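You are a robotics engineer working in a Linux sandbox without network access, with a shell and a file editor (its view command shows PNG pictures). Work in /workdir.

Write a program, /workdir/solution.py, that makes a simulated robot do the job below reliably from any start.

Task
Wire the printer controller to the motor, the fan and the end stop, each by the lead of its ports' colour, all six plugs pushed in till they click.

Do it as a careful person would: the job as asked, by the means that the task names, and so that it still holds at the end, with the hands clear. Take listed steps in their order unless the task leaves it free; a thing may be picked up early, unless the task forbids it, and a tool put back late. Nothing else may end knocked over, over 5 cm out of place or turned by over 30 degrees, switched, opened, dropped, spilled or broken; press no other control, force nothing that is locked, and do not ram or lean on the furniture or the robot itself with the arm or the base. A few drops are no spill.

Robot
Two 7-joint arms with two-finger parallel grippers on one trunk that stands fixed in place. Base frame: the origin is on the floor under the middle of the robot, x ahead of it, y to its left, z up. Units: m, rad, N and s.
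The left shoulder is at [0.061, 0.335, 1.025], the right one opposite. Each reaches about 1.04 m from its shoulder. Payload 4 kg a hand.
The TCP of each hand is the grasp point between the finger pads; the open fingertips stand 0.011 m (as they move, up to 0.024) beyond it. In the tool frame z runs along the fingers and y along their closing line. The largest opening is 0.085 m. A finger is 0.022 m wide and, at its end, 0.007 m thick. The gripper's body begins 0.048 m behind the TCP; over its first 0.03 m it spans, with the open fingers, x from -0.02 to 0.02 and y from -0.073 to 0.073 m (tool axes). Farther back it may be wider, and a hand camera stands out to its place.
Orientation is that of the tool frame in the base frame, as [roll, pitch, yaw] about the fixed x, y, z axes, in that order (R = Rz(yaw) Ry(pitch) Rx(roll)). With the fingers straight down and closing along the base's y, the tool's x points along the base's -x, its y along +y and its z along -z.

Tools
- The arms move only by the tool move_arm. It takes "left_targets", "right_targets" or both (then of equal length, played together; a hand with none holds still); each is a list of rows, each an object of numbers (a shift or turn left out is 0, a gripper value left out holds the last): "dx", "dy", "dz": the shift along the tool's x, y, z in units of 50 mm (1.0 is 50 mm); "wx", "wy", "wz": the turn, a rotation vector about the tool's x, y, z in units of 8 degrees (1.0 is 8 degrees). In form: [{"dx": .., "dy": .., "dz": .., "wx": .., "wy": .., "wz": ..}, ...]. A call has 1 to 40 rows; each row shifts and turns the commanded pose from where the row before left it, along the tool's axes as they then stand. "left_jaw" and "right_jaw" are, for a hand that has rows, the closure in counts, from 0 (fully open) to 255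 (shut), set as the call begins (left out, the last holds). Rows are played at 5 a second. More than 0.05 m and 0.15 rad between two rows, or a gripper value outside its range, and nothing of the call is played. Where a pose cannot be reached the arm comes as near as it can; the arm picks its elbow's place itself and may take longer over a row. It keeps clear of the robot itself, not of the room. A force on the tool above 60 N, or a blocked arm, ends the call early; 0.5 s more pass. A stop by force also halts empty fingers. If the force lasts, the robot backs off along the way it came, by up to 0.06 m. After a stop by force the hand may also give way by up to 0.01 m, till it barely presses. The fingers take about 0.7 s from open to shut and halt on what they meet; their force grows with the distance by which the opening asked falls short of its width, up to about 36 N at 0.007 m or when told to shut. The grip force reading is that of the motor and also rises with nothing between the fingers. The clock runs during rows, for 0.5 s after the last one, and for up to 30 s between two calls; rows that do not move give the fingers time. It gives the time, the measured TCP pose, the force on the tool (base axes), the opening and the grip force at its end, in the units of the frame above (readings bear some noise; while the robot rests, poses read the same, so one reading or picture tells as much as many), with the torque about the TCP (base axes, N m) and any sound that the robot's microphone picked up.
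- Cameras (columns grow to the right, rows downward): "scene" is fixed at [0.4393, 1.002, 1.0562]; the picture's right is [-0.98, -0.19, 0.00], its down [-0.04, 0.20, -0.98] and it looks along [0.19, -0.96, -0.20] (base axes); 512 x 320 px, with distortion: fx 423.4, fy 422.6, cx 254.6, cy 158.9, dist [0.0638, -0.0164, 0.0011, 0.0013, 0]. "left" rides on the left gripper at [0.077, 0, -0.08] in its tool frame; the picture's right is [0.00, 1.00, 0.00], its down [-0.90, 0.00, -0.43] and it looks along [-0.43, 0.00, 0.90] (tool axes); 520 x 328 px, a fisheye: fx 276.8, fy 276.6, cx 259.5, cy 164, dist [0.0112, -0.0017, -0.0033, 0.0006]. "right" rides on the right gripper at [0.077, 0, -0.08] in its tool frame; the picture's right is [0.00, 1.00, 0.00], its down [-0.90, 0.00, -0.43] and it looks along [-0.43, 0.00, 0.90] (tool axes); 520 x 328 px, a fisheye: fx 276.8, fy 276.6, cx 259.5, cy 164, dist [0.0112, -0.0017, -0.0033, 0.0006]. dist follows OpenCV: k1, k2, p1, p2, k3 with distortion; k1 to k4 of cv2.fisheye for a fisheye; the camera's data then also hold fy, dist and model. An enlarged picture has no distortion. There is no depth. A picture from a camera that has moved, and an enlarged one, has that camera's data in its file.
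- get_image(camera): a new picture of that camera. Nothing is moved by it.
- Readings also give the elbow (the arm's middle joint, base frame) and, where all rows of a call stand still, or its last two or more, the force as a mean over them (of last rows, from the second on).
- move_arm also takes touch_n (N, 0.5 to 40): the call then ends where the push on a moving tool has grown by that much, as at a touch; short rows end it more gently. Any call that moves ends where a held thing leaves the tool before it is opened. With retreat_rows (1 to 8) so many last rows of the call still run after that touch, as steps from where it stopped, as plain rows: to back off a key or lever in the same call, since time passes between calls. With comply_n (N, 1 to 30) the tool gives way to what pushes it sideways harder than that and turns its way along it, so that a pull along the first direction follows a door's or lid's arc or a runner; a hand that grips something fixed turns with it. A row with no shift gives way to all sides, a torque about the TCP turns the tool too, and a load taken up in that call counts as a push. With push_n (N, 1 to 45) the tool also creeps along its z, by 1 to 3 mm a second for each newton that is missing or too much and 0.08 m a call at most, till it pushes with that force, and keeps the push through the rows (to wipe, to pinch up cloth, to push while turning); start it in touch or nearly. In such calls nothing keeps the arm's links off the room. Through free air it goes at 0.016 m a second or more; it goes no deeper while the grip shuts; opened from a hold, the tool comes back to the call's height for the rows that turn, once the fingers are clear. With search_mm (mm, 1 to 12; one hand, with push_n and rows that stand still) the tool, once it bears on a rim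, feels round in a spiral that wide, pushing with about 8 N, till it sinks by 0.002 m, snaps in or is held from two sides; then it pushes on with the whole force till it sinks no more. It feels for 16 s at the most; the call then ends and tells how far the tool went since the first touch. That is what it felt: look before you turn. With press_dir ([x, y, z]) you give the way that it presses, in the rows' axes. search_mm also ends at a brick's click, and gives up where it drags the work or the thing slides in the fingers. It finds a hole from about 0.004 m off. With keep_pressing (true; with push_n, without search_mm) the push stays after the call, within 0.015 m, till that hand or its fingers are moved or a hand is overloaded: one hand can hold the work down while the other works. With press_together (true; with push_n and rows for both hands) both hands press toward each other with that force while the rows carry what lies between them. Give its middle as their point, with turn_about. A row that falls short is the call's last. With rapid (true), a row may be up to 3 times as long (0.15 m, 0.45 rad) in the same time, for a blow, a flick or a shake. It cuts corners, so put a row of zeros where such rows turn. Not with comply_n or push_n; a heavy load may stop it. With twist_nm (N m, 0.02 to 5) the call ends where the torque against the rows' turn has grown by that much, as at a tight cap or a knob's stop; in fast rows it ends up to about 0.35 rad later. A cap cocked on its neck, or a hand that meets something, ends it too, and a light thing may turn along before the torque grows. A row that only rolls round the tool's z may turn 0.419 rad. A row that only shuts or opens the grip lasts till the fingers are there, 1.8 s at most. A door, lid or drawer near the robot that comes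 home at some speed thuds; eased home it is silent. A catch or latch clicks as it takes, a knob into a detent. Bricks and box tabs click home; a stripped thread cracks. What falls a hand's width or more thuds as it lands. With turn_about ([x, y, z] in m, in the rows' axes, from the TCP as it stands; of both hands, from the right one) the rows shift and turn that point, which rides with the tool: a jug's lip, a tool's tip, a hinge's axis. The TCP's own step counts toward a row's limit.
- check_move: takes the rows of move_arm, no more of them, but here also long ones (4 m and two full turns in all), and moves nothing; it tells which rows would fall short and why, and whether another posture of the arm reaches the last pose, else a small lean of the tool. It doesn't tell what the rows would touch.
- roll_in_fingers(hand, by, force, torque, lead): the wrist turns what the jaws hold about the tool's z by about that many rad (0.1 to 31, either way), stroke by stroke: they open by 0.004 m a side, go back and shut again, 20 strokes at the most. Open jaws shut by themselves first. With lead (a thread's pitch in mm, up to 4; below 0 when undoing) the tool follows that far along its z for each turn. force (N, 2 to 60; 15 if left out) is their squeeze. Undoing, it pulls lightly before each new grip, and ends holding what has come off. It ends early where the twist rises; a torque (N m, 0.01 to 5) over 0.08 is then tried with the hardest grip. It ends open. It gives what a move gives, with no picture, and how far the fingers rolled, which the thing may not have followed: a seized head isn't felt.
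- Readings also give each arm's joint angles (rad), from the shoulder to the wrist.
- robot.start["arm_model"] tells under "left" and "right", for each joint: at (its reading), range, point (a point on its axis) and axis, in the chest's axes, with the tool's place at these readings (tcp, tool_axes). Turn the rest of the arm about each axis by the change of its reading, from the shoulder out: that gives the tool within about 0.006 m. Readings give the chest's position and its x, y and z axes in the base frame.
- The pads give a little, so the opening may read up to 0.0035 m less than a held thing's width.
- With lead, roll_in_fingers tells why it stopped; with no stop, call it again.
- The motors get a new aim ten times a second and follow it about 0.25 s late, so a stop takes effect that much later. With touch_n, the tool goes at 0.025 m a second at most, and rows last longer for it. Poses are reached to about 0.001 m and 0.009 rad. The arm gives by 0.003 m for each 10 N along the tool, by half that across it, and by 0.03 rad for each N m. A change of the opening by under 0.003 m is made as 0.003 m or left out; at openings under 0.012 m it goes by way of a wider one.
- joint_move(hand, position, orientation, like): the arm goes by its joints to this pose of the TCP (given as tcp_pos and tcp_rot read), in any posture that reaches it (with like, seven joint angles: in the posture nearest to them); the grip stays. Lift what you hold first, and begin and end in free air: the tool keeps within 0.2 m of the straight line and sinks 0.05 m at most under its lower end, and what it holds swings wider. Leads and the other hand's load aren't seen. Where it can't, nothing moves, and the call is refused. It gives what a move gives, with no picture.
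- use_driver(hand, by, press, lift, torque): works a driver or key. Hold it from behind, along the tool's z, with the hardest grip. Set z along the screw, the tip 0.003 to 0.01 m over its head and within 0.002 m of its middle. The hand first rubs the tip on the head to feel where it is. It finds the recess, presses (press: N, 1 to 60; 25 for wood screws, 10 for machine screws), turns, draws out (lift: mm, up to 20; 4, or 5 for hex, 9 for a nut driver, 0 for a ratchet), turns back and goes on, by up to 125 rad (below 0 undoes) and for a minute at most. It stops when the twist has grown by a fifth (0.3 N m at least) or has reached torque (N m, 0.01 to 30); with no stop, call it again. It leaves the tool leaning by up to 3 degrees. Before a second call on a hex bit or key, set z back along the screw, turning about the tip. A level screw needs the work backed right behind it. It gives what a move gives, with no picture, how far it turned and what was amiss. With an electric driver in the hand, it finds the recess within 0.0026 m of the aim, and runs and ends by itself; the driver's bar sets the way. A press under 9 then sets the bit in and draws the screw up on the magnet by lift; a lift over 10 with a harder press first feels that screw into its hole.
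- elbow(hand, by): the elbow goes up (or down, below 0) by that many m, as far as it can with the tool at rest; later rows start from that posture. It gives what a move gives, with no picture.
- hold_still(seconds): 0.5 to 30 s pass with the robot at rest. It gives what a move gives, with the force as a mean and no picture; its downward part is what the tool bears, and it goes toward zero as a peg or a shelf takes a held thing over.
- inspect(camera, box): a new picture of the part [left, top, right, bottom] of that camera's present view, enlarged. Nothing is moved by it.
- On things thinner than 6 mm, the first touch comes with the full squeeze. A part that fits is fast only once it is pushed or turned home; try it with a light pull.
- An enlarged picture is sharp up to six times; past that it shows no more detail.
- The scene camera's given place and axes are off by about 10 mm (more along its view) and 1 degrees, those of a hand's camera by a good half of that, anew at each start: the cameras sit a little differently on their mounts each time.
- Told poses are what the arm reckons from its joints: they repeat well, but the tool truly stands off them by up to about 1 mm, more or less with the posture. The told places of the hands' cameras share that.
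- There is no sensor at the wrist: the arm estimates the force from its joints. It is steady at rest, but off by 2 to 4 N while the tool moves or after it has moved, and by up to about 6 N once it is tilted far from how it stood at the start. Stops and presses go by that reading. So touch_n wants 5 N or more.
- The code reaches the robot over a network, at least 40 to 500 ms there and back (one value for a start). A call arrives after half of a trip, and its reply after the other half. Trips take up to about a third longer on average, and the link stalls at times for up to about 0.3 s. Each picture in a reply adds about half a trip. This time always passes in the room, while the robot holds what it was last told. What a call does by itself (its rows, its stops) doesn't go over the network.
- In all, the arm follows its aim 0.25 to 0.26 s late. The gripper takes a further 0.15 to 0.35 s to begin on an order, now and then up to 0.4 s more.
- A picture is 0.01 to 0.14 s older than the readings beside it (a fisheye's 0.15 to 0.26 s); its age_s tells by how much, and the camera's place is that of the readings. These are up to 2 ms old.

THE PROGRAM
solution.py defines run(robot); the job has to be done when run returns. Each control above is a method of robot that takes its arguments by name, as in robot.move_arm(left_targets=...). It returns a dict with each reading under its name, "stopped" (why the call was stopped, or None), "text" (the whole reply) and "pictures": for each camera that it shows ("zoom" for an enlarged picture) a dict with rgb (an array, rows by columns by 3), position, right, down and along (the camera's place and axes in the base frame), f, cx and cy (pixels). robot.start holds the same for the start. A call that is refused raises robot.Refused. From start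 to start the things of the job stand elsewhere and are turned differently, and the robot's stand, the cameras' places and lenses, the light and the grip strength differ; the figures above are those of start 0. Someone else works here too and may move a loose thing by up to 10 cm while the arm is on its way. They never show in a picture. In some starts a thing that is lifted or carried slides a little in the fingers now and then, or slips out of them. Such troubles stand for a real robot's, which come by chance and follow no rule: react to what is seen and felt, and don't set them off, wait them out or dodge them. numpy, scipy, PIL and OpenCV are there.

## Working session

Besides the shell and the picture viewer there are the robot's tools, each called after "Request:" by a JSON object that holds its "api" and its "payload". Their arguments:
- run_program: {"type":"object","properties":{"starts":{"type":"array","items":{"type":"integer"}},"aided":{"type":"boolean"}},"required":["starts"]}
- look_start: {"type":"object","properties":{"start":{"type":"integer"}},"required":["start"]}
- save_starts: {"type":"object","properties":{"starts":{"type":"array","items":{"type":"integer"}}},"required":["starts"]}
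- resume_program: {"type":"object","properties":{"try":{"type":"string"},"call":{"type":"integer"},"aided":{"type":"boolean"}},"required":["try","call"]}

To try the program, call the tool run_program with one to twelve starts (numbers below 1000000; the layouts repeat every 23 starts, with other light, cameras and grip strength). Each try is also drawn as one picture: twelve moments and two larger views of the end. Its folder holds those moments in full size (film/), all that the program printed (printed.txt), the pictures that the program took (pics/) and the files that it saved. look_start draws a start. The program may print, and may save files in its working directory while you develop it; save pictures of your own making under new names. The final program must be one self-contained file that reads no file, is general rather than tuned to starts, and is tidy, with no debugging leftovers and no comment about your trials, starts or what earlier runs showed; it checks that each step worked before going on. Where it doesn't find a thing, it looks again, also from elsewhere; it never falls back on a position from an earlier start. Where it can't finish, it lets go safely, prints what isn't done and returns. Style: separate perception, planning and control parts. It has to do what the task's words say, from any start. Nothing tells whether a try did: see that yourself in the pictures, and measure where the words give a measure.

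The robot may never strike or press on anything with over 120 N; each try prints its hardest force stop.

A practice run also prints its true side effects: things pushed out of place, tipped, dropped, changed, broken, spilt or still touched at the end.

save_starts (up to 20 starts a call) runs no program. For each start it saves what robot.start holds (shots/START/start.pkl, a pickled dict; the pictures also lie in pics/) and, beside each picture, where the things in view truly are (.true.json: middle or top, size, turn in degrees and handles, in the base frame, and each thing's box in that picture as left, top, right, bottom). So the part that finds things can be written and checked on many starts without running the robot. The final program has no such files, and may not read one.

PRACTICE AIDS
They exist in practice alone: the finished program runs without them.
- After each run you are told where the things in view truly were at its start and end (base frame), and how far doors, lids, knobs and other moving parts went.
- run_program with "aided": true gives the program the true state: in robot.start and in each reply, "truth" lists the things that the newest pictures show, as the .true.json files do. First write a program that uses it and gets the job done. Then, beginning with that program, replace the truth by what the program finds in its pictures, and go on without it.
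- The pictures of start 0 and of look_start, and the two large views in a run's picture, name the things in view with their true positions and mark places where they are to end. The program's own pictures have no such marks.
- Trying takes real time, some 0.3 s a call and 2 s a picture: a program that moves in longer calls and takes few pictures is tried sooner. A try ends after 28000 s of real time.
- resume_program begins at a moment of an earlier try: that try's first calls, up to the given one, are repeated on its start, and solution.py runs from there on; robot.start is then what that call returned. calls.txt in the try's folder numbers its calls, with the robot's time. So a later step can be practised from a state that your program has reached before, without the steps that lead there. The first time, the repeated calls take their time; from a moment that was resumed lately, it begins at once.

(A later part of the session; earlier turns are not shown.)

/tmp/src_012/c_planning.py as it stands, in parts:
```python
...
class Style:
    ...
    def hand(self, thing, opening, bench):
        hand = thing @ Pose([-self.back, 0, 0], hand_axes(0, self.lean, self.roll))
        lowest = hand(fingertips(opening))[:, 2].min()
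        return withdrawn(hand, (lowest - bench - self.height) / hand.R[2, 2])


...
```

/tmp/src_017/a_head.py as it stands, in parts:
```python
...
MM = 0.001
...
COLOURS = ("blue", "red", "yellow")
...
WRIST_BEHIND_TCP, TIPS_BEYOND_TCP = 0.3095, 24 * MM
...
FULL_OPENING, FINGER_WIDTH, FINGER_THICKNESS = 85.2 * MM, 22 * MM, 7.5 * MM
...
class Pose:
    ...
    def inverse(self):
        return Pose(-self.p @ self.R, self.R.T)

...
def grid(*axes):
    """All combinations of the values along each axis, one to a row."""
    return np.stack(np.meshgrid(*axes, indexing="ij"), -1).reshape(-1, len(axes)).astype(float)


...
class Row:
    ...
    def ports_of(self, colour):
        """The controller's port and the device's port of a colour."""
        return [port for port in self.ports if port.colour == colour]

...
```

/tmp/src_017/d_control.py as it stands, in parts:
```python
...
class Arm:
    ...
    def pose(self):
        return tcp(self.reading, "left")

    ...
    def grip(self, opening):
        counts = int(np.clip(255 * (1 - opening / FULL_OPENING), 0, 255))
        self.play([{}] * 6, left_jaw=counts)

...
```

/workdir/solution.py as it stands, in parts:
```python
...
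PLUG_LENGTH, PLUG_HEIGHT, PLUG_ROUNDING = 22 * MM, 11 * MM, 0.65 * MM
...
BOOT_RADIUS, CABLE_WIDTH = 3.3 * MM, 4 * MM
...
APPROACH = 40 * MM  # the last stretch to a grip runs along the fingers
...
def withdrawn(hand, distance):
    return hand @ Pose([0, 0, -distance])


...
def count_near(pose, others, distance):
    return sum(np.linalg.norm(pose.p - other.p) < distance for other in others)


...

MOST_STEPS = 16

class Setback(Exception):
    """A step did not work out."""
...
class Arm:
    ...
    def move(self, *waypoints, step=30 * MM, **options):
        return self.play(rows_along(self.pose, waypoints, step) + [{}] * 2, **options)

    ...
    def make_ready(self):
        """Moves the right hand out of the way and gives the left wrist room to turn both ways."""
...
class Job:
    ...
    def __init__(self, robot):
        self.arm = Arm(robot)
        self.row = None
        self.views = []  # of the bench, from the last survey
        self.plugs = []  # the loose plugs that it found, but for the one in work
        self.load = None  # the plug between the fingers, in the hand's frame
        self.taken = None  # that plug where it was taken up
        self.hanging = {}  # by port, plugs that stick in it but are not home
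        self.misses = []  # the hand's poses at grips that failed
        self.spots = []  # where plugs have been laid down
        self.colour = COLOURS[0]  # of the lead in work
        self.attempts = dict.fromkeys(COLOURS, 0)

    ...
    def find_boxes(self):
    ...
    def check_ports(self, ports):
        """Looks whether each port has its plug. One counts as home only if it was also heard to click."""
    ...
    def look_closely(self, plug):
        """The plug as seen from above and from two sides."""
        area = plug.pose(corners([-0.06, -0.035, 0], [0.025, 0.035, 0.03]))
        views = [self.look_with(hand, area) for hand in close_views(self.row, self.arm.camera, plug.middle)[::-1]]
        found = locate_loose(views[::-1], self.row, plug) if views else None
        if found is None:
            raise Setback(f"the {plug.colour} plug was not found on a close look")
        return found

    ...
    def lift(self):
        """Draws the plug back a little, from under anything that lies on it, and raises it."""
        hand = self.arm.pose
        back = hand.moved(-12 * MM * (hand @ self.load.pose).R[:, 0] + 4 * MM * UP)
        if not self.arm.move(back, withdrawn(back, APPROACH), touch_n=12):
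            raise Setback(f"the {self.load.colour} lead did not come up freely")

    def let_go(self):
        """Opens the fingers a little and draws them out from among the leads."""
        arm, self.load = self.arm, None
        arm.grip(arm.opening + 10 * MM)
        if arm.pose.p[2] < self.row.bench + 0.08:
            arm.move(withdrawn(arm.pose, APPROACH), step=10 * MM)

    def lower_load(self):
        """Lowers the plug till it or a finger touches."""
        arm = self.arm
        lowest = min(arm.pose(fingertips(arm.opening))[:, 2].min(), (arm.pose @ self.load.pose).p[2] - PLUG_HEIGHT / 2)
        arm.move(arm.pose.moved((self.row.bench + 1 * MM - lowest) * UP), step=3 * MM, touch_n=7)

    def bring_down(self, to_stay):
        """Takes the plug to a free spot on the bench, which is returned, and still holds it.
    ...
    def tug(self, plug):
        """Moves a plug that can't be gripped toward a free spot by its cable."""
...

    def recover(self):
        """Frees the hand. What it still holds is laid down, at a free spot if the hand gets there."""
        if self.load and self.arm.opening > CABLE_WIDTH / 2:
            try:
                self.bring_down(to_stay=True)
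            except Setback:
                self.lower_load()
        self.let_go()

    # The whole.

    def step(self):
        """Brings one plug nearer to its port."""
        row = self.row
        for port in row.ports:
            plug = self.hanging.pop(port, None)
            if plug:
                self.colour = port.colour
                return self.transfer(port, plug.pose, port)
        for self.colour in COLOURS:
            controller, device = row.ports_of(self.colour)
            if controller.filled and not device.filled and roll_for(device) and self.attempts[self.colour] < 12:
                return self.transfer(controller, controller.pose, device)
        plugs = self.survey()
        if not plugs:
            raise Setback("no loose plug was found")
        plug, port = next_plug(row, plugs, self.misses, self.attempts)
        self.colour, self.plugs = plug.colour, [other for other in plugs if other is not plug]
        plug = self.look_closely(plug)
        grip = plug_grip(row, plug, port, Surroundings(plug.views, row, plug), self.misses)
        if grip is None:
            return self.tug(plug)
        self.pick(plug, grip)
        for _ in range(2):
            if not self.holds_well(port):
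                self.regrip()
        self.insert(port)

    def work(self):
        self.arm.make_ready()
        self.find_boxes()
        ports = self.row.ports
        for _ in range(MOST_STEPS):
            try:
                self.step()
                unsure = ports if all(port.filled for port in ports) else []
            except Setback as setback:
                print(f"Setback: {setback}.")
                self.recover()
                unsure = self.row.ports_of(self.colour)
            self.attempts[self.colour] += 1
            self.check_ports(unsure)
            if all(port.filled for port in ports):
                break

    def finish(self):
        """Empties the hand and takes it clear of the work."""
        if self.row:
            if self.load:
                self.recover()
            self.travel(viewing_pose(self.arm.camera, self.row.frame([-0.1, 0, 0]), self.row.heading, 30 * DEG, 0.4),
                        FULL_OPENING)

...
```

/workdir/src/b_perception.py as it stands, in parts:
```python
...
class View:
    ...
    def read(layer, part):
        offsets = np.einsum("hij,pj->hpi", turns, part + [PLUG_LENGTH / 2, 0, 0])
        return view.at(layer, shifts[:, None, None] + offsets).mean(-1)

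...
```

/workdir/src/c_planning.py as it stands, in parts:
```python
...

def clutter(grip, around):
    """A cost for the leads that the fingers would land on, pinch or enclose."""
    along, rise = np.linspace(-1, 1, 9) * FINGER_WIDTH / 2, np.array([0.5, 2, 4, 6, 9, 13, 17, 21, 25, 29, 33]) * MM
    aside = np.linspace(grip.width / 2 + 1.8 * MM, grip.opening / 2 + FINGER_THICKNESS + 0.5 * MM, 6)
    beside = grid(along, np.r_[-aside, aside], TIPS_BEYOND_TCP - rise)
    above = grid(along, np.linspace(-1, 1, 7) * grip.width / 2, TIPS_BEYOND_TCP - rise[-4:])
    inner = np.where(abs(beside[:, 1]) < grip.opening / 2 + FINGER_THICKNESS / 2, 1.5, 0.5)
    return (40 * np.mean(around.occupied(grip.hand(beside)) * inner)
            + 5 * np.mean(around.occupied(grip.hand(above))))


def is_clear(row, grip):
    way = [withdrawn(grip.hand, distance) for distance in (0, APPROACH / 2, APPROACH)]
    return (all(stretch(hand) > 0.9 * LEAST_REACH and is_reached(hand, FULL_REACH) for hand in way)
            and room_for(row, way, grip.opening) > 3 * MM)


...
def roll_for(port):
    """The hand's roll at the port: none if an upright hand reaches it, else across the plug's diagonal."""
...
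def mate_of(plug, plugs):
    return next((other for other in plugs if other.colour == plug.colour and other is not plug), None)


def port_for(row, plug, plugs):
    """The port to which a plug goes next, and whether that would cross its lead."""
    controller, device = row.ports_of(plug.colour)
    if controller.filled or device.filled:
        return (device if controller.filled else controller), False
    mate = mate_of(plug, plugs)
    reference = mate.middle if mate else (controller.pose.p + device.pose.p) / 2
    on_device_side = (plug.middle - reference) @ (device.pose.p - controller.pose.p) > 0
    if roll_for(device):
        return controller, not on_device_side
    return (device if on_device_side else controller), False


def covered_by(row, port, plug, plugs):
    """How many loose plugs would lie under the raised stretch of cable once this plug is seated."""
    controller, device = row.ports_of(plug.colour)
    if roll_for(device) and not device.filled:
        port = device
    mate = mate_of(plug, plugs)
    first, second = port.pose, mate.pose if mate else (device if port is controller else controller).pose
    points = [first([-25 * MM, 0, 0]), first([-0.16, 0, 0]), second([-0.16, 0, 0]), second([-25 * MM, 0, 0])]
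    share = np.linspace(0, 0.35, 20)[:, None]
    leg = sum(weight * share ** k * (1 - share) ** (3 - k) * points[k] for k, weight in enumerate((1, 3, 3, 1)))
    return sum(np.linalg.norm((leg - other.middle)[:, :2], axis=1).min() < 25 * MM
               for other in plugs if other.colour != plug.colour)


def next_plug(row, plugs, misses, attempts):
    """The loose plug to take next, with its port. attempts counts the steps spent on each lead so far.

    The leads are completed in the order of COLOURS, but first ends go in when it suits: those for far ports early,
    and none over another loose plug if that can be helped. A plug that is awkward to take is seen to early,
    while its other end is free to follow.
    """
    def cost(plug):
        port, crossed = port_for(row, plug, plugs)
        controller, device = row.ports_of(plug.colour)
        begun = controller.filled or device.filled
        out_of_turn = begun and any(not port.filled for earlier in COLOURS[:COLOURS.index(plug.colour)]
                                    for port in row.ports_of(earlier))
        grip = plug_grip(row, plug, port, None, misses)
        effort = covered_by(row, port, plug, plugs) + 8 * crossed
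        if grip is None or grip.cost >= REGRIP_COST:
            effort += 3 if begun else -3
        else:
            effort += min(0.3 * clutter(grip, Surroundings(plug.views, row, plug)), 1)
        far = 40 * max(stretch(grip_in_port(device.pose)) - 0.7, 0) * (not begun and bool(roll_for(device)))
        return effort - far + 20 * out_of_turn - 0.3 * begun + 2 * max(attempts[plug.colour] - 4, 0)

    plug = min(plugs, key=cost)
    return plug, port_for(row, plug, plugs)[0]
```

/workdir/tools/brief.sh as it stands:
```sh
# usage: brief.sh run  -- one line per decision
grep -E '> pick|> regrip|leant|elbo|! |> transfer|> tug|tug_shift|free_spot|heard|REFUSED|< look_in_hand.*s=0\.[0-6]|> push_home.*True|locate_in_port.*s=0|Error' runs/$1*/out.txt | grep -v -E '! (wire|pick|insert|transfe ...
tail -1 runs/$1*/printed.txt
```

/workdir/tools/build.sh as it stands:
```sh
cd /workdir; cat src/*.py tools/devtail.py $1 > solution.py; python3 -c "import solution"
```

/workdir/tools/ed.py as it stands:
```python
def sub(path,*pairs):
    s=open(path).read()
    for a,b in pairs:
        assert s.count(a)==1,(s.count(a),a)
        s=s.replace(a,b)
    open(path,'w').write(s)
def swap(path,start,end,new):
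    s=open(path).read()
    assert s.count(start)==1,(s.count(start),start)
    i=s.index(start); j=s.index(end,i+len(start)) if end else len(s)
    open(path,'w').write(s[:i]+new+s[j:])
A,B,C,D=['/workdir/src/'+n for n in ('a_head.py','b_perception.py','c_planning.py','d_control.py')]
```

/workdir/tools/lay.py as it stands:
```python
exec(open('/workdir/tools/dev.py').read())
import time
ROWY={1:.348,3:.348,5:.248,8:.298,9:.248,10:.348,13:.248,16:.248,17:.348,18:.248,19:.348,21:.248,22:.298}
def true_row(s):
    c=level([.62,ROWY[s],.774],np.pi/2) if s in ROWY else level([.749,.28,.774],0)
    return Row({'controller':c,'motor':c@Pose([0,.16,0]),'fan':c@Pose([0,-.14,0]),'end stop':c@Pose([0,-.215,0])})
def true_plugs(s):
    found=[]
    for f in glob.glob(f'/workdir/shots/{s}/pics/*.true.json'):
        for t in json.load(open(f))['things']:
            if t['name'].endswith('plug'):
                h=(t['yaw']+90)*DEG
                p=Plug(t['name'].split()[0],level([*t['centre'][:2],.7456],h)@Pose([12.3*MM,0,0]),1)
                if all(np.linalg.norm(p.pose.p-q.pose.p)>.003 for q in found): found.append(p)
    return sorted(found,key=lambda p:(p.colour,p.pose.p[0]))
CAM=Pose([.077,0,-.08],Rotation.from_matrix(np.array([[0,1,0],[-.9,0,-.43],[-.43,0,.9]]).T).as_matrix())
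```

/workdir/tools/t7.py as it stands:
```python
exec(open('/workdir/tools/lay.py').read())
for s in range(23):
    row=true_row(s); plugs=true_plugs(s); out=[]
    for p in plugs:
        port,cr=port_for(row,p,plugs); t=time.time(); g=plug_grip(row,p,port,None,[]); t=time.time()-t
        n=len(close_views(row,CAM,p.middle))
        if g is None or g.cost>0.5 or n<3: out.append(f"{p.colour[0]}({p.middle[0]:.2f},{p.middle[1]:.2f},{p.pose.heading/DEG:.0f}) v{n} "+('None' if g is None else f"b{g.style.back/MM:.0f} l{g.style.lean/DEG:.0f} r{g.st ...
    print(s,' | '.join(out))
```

```bash
cd /workdir && cat > /tmp/e.py <<'EOF'
exec(open('/workdir/tools/ed.py').read())
sub(C,('''               for other in plugs if other.colour != plug.colour)''','''               * (2 if other is mate else 1) for other in plugs if other is not plug)'''))
EOF
cat > tools/t10.py <<'EOF'
exec(open('/workdir/tools/lay.py').read())
clutter=lambda g,a:0
class Surroundings:
    def __init__(s,*a): pass
import functools
_pg=plug_grip; _c={}
def plug_grip(row,plug,port,around,misses):
    k=(id(plug),str(port),tuple(p.filled for p in row.ports))
    if k not in _c: _c[k]=_pg(row,plug,port,around,misses)
    return _c[k]
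for s in ([int(a) for a in sys.argv[1:]] or range(23)):
    row=true_row(s); plugs=true_plugs(s); out=[]; keep=list(plugs); _c.clear()
    while plugs:
        p,port=next_plug(row,plugs,[],dict.fromkeys(COLOURS,0))
        g=plug_grip(row,p,port,None,[]); c,d=row.ports_of(p.colour)
        cov=covered_by(row,port,p,plugs)
        y=row.frame.inverse()(p.middle)[1]
        if roll_for(d) and not d.filled and not c.filled: port=d
        m=mate_of(p,plugs); ym=row.frame.inverse()(m.middle)[1] if m else None; yp=row.frame.inverse()(port.pose.p)[1]
        cross=m is not None and (y-ym)*(yp-ym)<0
        out.append(f"{p.colour[0]}{y*100:.0f}>{yp*100:.0f}"+('X' if cross else '')+'!'*int(cov)+('(tug)' if g is None else f'({g.cost:.1f})' if g.cost>1.4 else ''))
        port.filled=True; plugs.remove(p)
    print(s,'B' if s in ROWY else 'A',' '.join(o.ljust(14) for o in out))
EOF
python3 tools/t10.py; python3 /tmp/e.py; echo; python3 tools/t10.py
```

```text
0 A b13>8(tug)     b22>19         r3>3           r-7>-11        y-12>-19       y-2>-2        
1 B y-20>-19(3.8)  b14>19         b4>8!          r10>3          r1>-11!        y-10>-2       
2 A b26>19         r-0>-11        y-25>-19       b16>8!(3.2)    r10>3          y-15>-2       
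3 B y-11>-19       b24>19         r16>3X(3.2)    b15>8!         r7>-11         y-0>-2        
4 A y-7>-19(tug)   b19>19         r-3>-11        b11>8!         r7>3!          y2>-2         
5 B y-9>-19        b23>19(tug)    r-4>-11        b14>8!(tug)    r5>3!(2.9)     y2>-2         
6 A b9>19          b-0>8          r1>3           y-23>-19       r-9>-11!       y-12>-2(tug)  
7 A b22>19         r-0>-11        y-15>-2        b13>8!         r10>3          y-24>-19      
8 B y-19>-19(3.1)  r0>-11         b10>19         b-0>8!         r10>3          y-8>-2        
9 B y-20>-19(3.8)  b25>19         b15>8          r4>-11!        r14>3          y-10>-2       
10 B y-21>-19(3.1)  b20>19         b10>8          r5>3           r-5>-11        y-12>-2       
11 A b16>8          b24>19         r2>3           r-6>-11        y-26>-19       y-15>-2       
12 A b20>19         b11>8          r14>3X         y-11>-2        r5>-11         y-22>-19      
13 B y-23>-19(4.3)  b24>19(tug)    r-3>-11!       b15>8!(tug)    r6>3           y-12>-2(3.8)  
14 A b28>19         r7>3           b18>8          r-3>-11        y-14>-2(3.6)   y-24>-19      
15 A b12>19         y-21>-19       b2>8!          r7>3           r-3>-11!       y-10>-2(tug)  
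16 B y-17>-19(1.9)  r-6>-11        b21>19         b13>8          r4>3           y-8>-2        
17 B y-24>-19(tug)  b20>19         r10>3          b11>8          r1>-11!        y-13>-2(tug)  
18 B y-19>-19(2.7)  b24>19         r-1>-11!       b15>8!         r9>3           y-10>-2(tug)  
19 B y-18>-19(1.9)  r-8>-11!(tug)  b26>19         b16>8          r2>3           y-7>-2        
20 A b12>8          r6>-11         y-15>-2        b22>19!        r16>3          y-24>-19      
21 B y-23>-19(4.3)  b24>19(tug)    r-3>-11!(2.7)  b14>8(tug)     r6>3           y-12>-2(3.1)  
22 B y-21>-19(3.8)  b25>19         b16>8          r1>-11!        r11>3          y-10>-2       

0 A b13>8(tug)     b22>19         r3>3           r-7>-11        y-12>-19       y-2>-2        
1 B y-20>-19(3.8)  b14>19         b4>8!          r10>3!         r1>-11!        y-10>-2       
2 A r-0>-11        y-15>-2        b16>8!         b26>19         r10>3          y-25>-19      
3 B y-11>-19       b24>19!        r16>3X!(3.2)   b15>8!         r7>-11         y-0>-2        
4 A y-7>-19(tug)   b19>19         r-3>-11        b11>8!         r7>3!          y2>-2         
5 B y-9>-19        b23>19(tug)    r-4>-11        b14>8!(tug)    r5>3!(2.9)     y2>-2         
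6 A b9>19          b-0>8          r1>3           y-23>-19       r-9>-11!       y-12>-2(tug)  
7 A b22>19         r-0>-11        y-15>-2        b13>8!         r10>3          y-24>-19      
8 B y-19>-19(3.1)  r0>-11         b10>19         b-0>8!         r10>3          y-8>-2        
9 B y-20>-19(3.8)  b15>8          b25>19         r4>-11!        r14>3          y-10>-2       
10 B y-21>-19(3.1)  b20>19         b10>8          r5>3           r-5>-11        y-12>-2       
11 A b16>8          b24>19         r2>3           r-6>-11        y-15>-2        y-26>-19      
12 A b20>19         b11>8          y-11>-2        r5>-11         r14>3          y-22>-19      
13 B y-23>-19(4.3)  b24>19!(tug)   r-3>-11!       b15>8!(tug)    r6>3           y-12>-2(3.8)  
14 A r7>3           b18>8          b28>19         r-3>-11        y-14>-2(3.6)   y-24>-19      
15 A b12>19         y-21>-19       b2>8!          r7>3           r-3>-11!       y-10>-2(tug)  
16 B y-17>-19(1.9)  r-6>-11        b21>19         b13>8          r4>3           y-8>-2        
17 B y-24>-19(tug)  b20>19         b11>8!         r10>3!         r1>-11!        y-13>-2(tug)  
18 B y-19>-19(2.7)  r-1>-11!       b24>19!        b15>8!         r9>3           y-10>-2(tug)  
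19 B y-18>-19(1.9)  r-8>-11!(tug)  b16>8          b26>19         r2>3           y-7>-2        
20 A b12>8          r6>-11         y-15>-2        b22>19!        r16>3          y-24>-19      
21 B y-23>-19(4.3)  b24>19(tug)    r-3>-11!(2.7)  b14>8(tug)     r6>3           y-12>-2(3.1)  
22 B y-21>-19(3.8)  b16>8          b25>19         r1>-11!        r11>3          y-10>-2       
```

```bash
cd /workdir && cat > /tmp/e.py <<'EOF'
exec(open('/workdir/tools/ed.py').read())
swap(C,'def port_for(row, plug, plugs):','def next_plug(','''def port_for(row, plug, plugs):
    """The port into which a plug goes next. One for a far port goes into the controller's first."""
    controller, device = row.ports_of(plug.colour)
    if controller.filled or device.filled:
        return device if controller.filled else controller
    mate = mate_of(plug, plugs)
    reference = mate.middle if mate else (controller.pose.p + device.pose.p) / 2
    on_device_side = (plug.middle - reference) @ (device.pose.p - controller.pose.p) > 0
    return device if on_device_side and not roll_for(device) else controller


def entanglement(row, plug, plugs):
    """A cost for crossing the plug's own lead, and for the loose plugs under its raised cable, once it is seated."""
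    controller, device = row.ports_of(plug.colour)
    port = device if roll_for(device) and not device.filled else port_for(row, plug, plugs)
    mate = mate_of(plug, plugs)
    first, second = port.pose, mate.pose if mate else (device if port is controller else controller).pose
    points = [first([-25 * MM, 0, 0]), first([-0.16, 0, 0]), second([-0.16, 0, 0]), second([-25 * MM, 0, 0])]
    share = np.linspace(0, 0.35, 20)[:, None]
    leg = sum(weight * share ** k * (1 - share) ** (3 - k) * points[k] for k, weight in enumerate((1, 3, 3, 1)))
    covered = [other for other in plugs
               if other is not plug and np.linalg.norm((leg - other.middle)[:, :2], axis=1).min() < 25 * MM]
    crossed = bool(mate) and np.prod([(point - mate.middle) @ row.frame.R[:, 1] for point in (plug.middle, first.p)]) < 0
    return len(covered) + (mate in covered) + 8 * crossed


''')
sub(C,('''        port, crossed = port_for(row, plug, plugs)
''',''),
('''        grip = plug_grip(row, plug, port, None, misses)
        effort = covered_by(row, port, plug, plugs) + 8 * crossed''','''        grip = plug_grip(row, plug, port_for(row, plug, plugs), None, misses)
        effort = entanglement(row, plug, plugs)'''),
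('return plug, port_for(row, plug, plugs)[0]','return plug, port_for(row, plug, plugs)'))
swap(C,'def clutter(grip, around):','def is_clear(','''def clutter(grip, around):
    """A cost for the leads that the fingers would land on or enclose, most of all for a cable that runs under both."""
    def occupied(across, rise):
        along = np.linspace(-1, 1, 9) * FINGER_WIDTH / 2
        return around.occupied(grip.hand(grid(along, across, TIPS_BEYOND_TCP - rise))).reshape(-1, len(across), len(rise))

    low, high = np.array([0.5, 2, 4, 6, 9]) * MM, np.arange(13, 36, 3) * MM
    aside = np.linspace(grip.width / 2 + 1.8 * MM, grip.opening / 2 + FINGER_THICKNESS + 0.5 * MM, 6)
    sides = np.array([occupied(side * aside, np.r_[low, high]) for side in (-1, 1)])
    inner = np.where(aside < grip.opening / 2 + FINGER_THICKNESS / 2, 1.5, 0.5)[:, None]
    above = occupied(np.linspace(-1, 1, 7) * grip.width / 2, high)
    bridged = min(part.any((0, 2)).mean() for part in (*sides[..., len(low):], above))
    return 40 * np.mean(sides * inner) + 5 * above.mean() + 12 * bridged


''')
EOF
python3 /tmp/e.py; sed -i 's/cov=covered_by(row,port,p,plugs)/cov=entanglement(row,p,plugs)%8/' tools/t10.py; sed -i 's/port,cr=port_for/port=port_for/' tools/t7.py; python3 tools/t10.py;  python3 tools/t8.py 015 016 017
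```

```text
0 A b13>8(tug)     b22>19         r3>3           r-7>-11        y-12>-19       y-2>-2        
1 B y-20>-19(3.8)  b14>19         b4>8!          r1>-11!        r10>3          y-10>-2       
2 A r-0>-11        y-25>-19       b16>8!         b26>19         r10>3          y-15>-2       
3 B y-11>-19       b24>19         b15>8!         r7>-11!        r16>3!(3.2)    y-0>-2        
4 A y-7>-19(tug)   b19>19         r-3>-11        b11>8!         r7>3!          y2>-2         
5 B y-9>-19        b23>19(tug)    r-4>-11        b14>8!(tug)    r5>3!(2.9)     y2>-2         
6 A b9>19          b-0>8          r1>3           y-23>-19       r-9>-11!       y-12>-2(tug)  
7 A b22>19         r-0>-11        y-15>-2        b13>8!         r10>3          y-24>-19      
8 B y-19>-19(3.1)  r0>-11         b10>19         b-0>8!         r10>3          y-8>-2        
9 B y-20>-19(3.8)  b25>19         b15>8          r4>-11!        r14>3          y-10>-2       
10 B y-21>-19(3.1)  b20>19         b10>8          r5>3           r-5>-11        y-12>-2       
11 A b16>8          b24>19         r2>3           r-6>-11        y-26>-19       y-15>-2       
12 A b20>19         b11>8          y-11>-2        r5>-11         r14>3          y-22>-19      
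13 B y-23>-19(4.3)  b24>19(tug)    r-3>-11!       b15>8!(tug)    r6>3           y-12>-2(3.8)  
14 A r7>3           b18>8          b28>19         r-3>-11        y-14>-2(3.6)   y-24>-19      
15 A b12>19         y-21>-19       b2>8!          r7>3           r-3>-11!       y-10>-2(tug)  
16 B y-17>-19(1.9)  r-6>-11        b21>19         b13>8          r4>3           y-8>-2        
17 B y-13>-19(2.5)  b20>19         r1>-11         b11>8!         r10>3          y-24>-2(tug)  
18 B y-19>-19(2.7)  b24>19         r-1>-11!       b15>8!         r9>3           y-10>-2(tug)  
19 B y-18>-19(1.9)  r-8>-11!(tug)  b26>19         b16>8          r2>3           y-7>-2        
20 A b12>8          r6>-11         y-15>-2        b22>19!        r16>3          y-24>-19      
21 B y-12>-19(1.8)  r-3>-11(2.7)   b24>19(tug)    b14>8(tug)     r6>3           y-23>-2(tug)  
22 B y-21>-19(3.8)  b25>19         b16>8          r1>-11!        r11>3          y-10>-2       
015_start1 [147, 149, 151] blue [16.5, 12.0, 0.0, 5.0, 1.0, 0.0] clutter 0.12 [(0.0, 0), (0.6, 4), (0.0, 0)] ['o18.0']
015_start1 [196, 198, 200] yellow [16.5, 18.0, 0.0, 5.0, 1.0, 0.17] clutter 0.17 [(0.25, 15), (0.0, 0), (0.0, 0)] ['o15.6', 's=0.96']
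016_start0 [181, 184, 186] yellow [19.0, 25.0, 0.0, 5.0, 1.0, 1.55] clutter 1.77 [(0.0, 0), (0.6, 30), (0.0, 0)] ['o15.6', 's=0.94']
016_start13 [259, 261, 263] red [16.5, 18.0, 0.0, 5.0, 1.0, 0.31] clutter 0.27 [(0.0, 0), (0.0, 0), (0.5, 35)] ['o12.7', 's=1.00']
016_start13 [285, 287, 290] yellow [19.0, 18.0, 0.0, 5.0, 1.0, 0.66] clutter 0.74 [(0.0, 0), (0.6, 95), (0.0, 0)] ['o15.7', 's=0.60']
016_start17 [81, 83, 85] yellow [4.0, 12.0, 0.0, 5.0, 1.0, 2.25] clutter 0.00 [(0.0, 0), (0.0, 0), (0.25, 1)] ['o15.5', 's=0.88']
016_start17 [199, 201, 203] blue [22.0, 12.0, 0.0, 5.0, 1.0, 1.36] clutter 1.87 [(0.5, 24), (0.6, 84), (0.0, 0)] ['o18.0', 's=0.00']
016_start5 [285, 287, 289] yellow [19.0, 6.0, 0.0, 5.0, 4.0, 2.55] clutter 4.66 [(0.0, 0), (0.2, 1), (0.5, 78)] ['o15.5', 's=1.00']
017_start100 [143, 145, 148] blue [16.5, 12.0, 0.0, 5.0, 1.0, 1.28] clutter 1.31 [(0.0, 0), (0.8, 24), (1.0, 9)] ['o18.0', 's=0.47']
017_start100 [203, 205, 207] red [22.0, 6.0, 0.0, 5.0, 1.0, 2.1] clutter 3.07 [(0.25, 1), (1.0, 17), (1.0, 7)] ['o12.7']
017_start173 [140, 142, 144] red [16.5, 18.0, 0.0, 5.0, 1.0, 0.48] clutter 9.32 [(0.5, 10), (1.0, 57), (1.0, 24)] ['o13.3', 's=0.20', "! pick Setback('the red lead did not come up freely')"]
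017_start173 [169, 171, 173] red [16.5, 6.0, 0.0, 2.5, 1.0, 0.89] clutter 1.67 [(0.75, 113), (0.0, 0), (0.0, 0)] ["! pick Setback('the fingers came down on something')"]
017_start173 [187, 189, 191] red [16.5, 12.0, 0.0, 2.5, 1.0, 1.5] clutter 0.07 [(0.25, 3), (0.0, 0), (0.0, 0)] ['o12.9', 's=1.00']
017_start26 [166, 168, 170] red [-2.0, 6.0, -20.0, 2.5, 0.0, 5.73] clutter 1.17 [(1.0, 52), (0.4, 10), (0.25, 1)] ['o0.0', "! pick Setback('the fingers did not close on the red plug alone')"]
017_start26 [186, 188, 190] red [16.5, 12.0, 0.0, 2.5, 1.0, 0.59] clutter 3.86 [(0.25, 5), (0.6, 34), (1.0, 58)] ['o12.7', 's=1.00']
017_start52 [62, 64, 66] yellow [16.5, 12.0, 0.0, 5.0, 1.0, 0.0] clutter 0.00 [(0.0, 0), (0.2, 3), (0.0, 0)] ['o15.6', 's=1.00']
017_start76 [62, 64, 66] red [16.5, 12.0, 0.0, 5.0, 1.0, 0.0] clutter 0.03 [(0.0, 0), (0.0, 0), (0.0, 0)] ['o12.7', 's=1.00']
```

```bash
cd /workdir && cat > /tmp/e.py <<'EOF'
exec(open('/workdir/tools/ed.py').read())
swap(C,'def entanglement(row, plug, plugs):','def next_plug(','''def entanglement(row, plug, plugs):
    """A cost for crossing the plug's own lead, and for the loose plugs under its raised cable, once it is seated."""
    controller, device = row.ports_of(plug.colour)
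    port = device if roll_for(device) and not device.filled else port_for(row, plug, plugs)
    opposite = device if port is controller else controller
    mate = mate_of(plug, plugs)
    first, second = port.pose, (mate or opposite).pose
    points = [first([-25 * MM, 0, 0]), first([-0.16, 0, 0]), second([-0.16, 0, 0]), second([-25 * MM, 0, 0])]
    share = np.linspace(0, 0.35, 20)[:, None]
    leg = sum(weight * share ** k * (1 - share) ** (3 - k) * points[k] for k, weight in enumerate((1, 3, 3, 1)))
    covered = [other for other in plugs
               if other is not plug and np.linalg.norm((leg - other.middle)[:, :2], axis=1).min() < 25 * MM]
    sides = np.sign(np.array([plug.pose.p - second.p, first.p - second.p, first.p - opposite.pose.p]) @ row.frame.R[:, 1])
    return len(covered) + (mate in covered) + 8 * (mate is not None and len(set(sides)) > 1)


''')
EOF
python3 /tmp/e.py; python3 tools/t10.py 1 3 5 12 13 17 21; sh tools/brief.sh 017_start26 170 | grep -v -E 'elbo|locate_in_port' | head -60
```

```text
1 B y-20>-19(3.8)  b14>19         b4>8!          r1>-11!        r10>3          y-10>-2       
3 B y-11>-19       b24>19         b15>8!         r7>-11!        r16>3!(3.2)    y-0>-2        
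5 B y-9>-19        b23>19(tug)    r-4>-11        b14>8!(tug)    r5>3!(2.9)     y2>-2         
12 A b20>19         b11>8          y-11>-2        r5>-11         r14>3          y-22>-19      
13 B y-23>-19(4.3)  b24>19(tug)    r-3>-11!       b15>8!(tug)    r6>3           y-12>-2(3.8)  
17 B y-24>-19(tug)  b20>19         b11>8!         r1>-11!        r10>3          y-13>-2(tug)  
21 B y-23>-19(4.3)  b24>19(tug)    r-3>-11!(2.7)  b14>8(tug)     r6>3           y-12>-2(3.1)  
> pick( (yellow <[761.34 244.76  84.7]> s=1.00) (back 16.5 lean 12 roll 0 gap 5.0 h 1) cost 0.00 stretch 0.715
#51 t121 T21 <[670.1 327.7 795.4] [179.9 11.2 -90.4]> F [0.7, -11.8, -2.1] o 15.6 heard: snap
> transfer( controller/yellow <[669.78 347.94 774.52] [ 0. 0. 89.7]> end stop/yellow )
#60 t145 T40 <[660.1 302.2 788. ] [-145.6 10.2 -83.3]> F [0.6, -2.1, -1.0] o 18.7 heard: pop
#69 t175 move 15 {'touch_n': 17.284175403509288} <[827.7 330.2 788.5] [-152.5 9.3 -85.2]> F [-2.6, -22.3, -1.9] o 18.5 heard: snap
> pick( (blue <[408.34 303.62  61.5]> s=0.98) (back 16.5 lean 12 roll 0 gap 5.0 h 1) cost 0.00 stretch 0.327
#99 t244 move 15 {'touch_n': 30.508423558610044} <[459.6 327.3 796.7] [-180. 10.7 -90.4]> F [1.3, -19.8, -2.4] o 18.0 heard: snap
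> pick( (red <[491.41 331.36  65.8]> s=1.00) (back 14.0 lean 6 roll 13 gap 2.5 h 0) cost 3.20 stretch 0.487
> regrip( )
= free_spot() -> <[487.04 309.04  89.7]> 0.3s
= free_spot() -> <[487.04 309.04  89.7]> 0.7s
#135 t338 move 15 {'touch_n': 13.37732777310125} <[619.9 327.8 796.1] [-179.9 10.7 -90.6]> F [0.1, -0.5, -1.9] o 13.2 heard: snap STOP
> pick( (blue <[584.63 340.98  88.2]> s=0.99) (back 16.5 lean 12 roll 0 gap 5.0 h 1) cost 0.00 stretch 0.529
#159 t391 T21 <[570.1 327.1 796.3] [180. 11.2 -90.4]> F [-2.1, -14.9, 2.4] o 18.0 heard: snap
> pick( (red <[603.75 294.52  116.5]> s=0.83) (back -2.0 lean 6 roll -20 gap 2.5 h 0) cost 5.73 stretch 0.472
! close_on Setback('the fingers did not close on the red plug alone')
! pick Setback('the fingers did not close on the red plug alone')
> pick( (red <[629.81 304.31  97.2]> s=0.98) (back 16.5 lean 12 roll 0 gap 2.5 h 1) cost 0.59 stretch 0.593
#204 t493 T21 <[759.8 327. 797.7] [179.9 11.3 -90.5]> F [0.1, -11.5, -0.1] o 12.7 heard: snap
> pick( (yellow <[653.82 302.81  121.3]> s=0.90) (back 16.5 lean 12 roll 0 gap 5.0 h 1) cost 0.00 stretch 0.648
#232 t557 move 15 {'touch_n': 15.699243948118962} <[670.1 327.8 796.5] [179.9 10.6 -90.6]> F [-0.1, -1.5, -2.0] o 15.6 heard: snap STOP
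Done: all six plugs clicked and are seen to be home.
```

```bash
cd /workdir && cat > /tmp/e.py <<'EOF'
exec(open('/workdir/tools/ed.py').read())
swap(D,'    def recover(self):','    # The whole.','''    def recover(self):
        """Frees the hand. A plug is laid down at a free spot if the hand gets there, a cable where it is."""
        try:
            if self.load and self.arm.opening > PLUG_HEIGHT - 2 * MM:
                self.bring_down(to_stay=True)
            elif self.load and self.arm.opening > CABLE_WIDTH / 4:
                self.lower_load()
        except Setback:
            self.lower_load()
        self.let_go()

''')
swap(D,'    def work(self):','    def finish(self):','''    def work(self):
        self.arm.make_ready()
        self.find_boxes()
        ports, unsure = self.row.ports, []
        for _ in range(MOST_STEPS):
            try:
                self.check_ports(unsure)
                if all(port.filled for port in ports):
                    return
                unsure = []
                self.step()
                if all(port.filled for port in ports):
                    unsure = ports
            except (Setback, self.arm.robot.Refused) as setback:
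                print(f"Setback: {setback}.")
                self.recover()
                unsure = unsure or self.row.ports_of(self.colour)
            self.attempts[self.colour] += 1

''')
sub(D,('''        plug = self.look_closely(plug)
        grip =''','''        if count_near(plug.pose, self.unclear, 20 * MM) > 1:
            return self.tug(plug)
        plug = self.look_closely(plug)
        grip ='''),
('''        if found is None:
            raise Setback(f"the {plug.colour} plug was not found on a close look")''','''        if found is None:
            self.unclear.append(plug.pose)
            raise Setback(f"the {plug.colour} plug was not found on a close look")'''),
('''        self.spots = []  #''','''        self.unclear = []  # where a close look could not make a plug out
        self.spots = []  #'''),
('''        if not self.arm.move(back, withdrawn(back, APPROACH), touch_n=12):
''','''        if not self.arm.move(back, withdrawn(back, APPROACH), touch_n=12):
            self.misses.append(hand)
'''),
('MOST_STEPS = 16','MOST_STEPS = 20'))
EOF
python3 /tmp/e.py; sh tools/build.sh; python3 -c "import ast;ast.parse(open('/workdir/solution.py').read())"
```

```text
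(no output)
```

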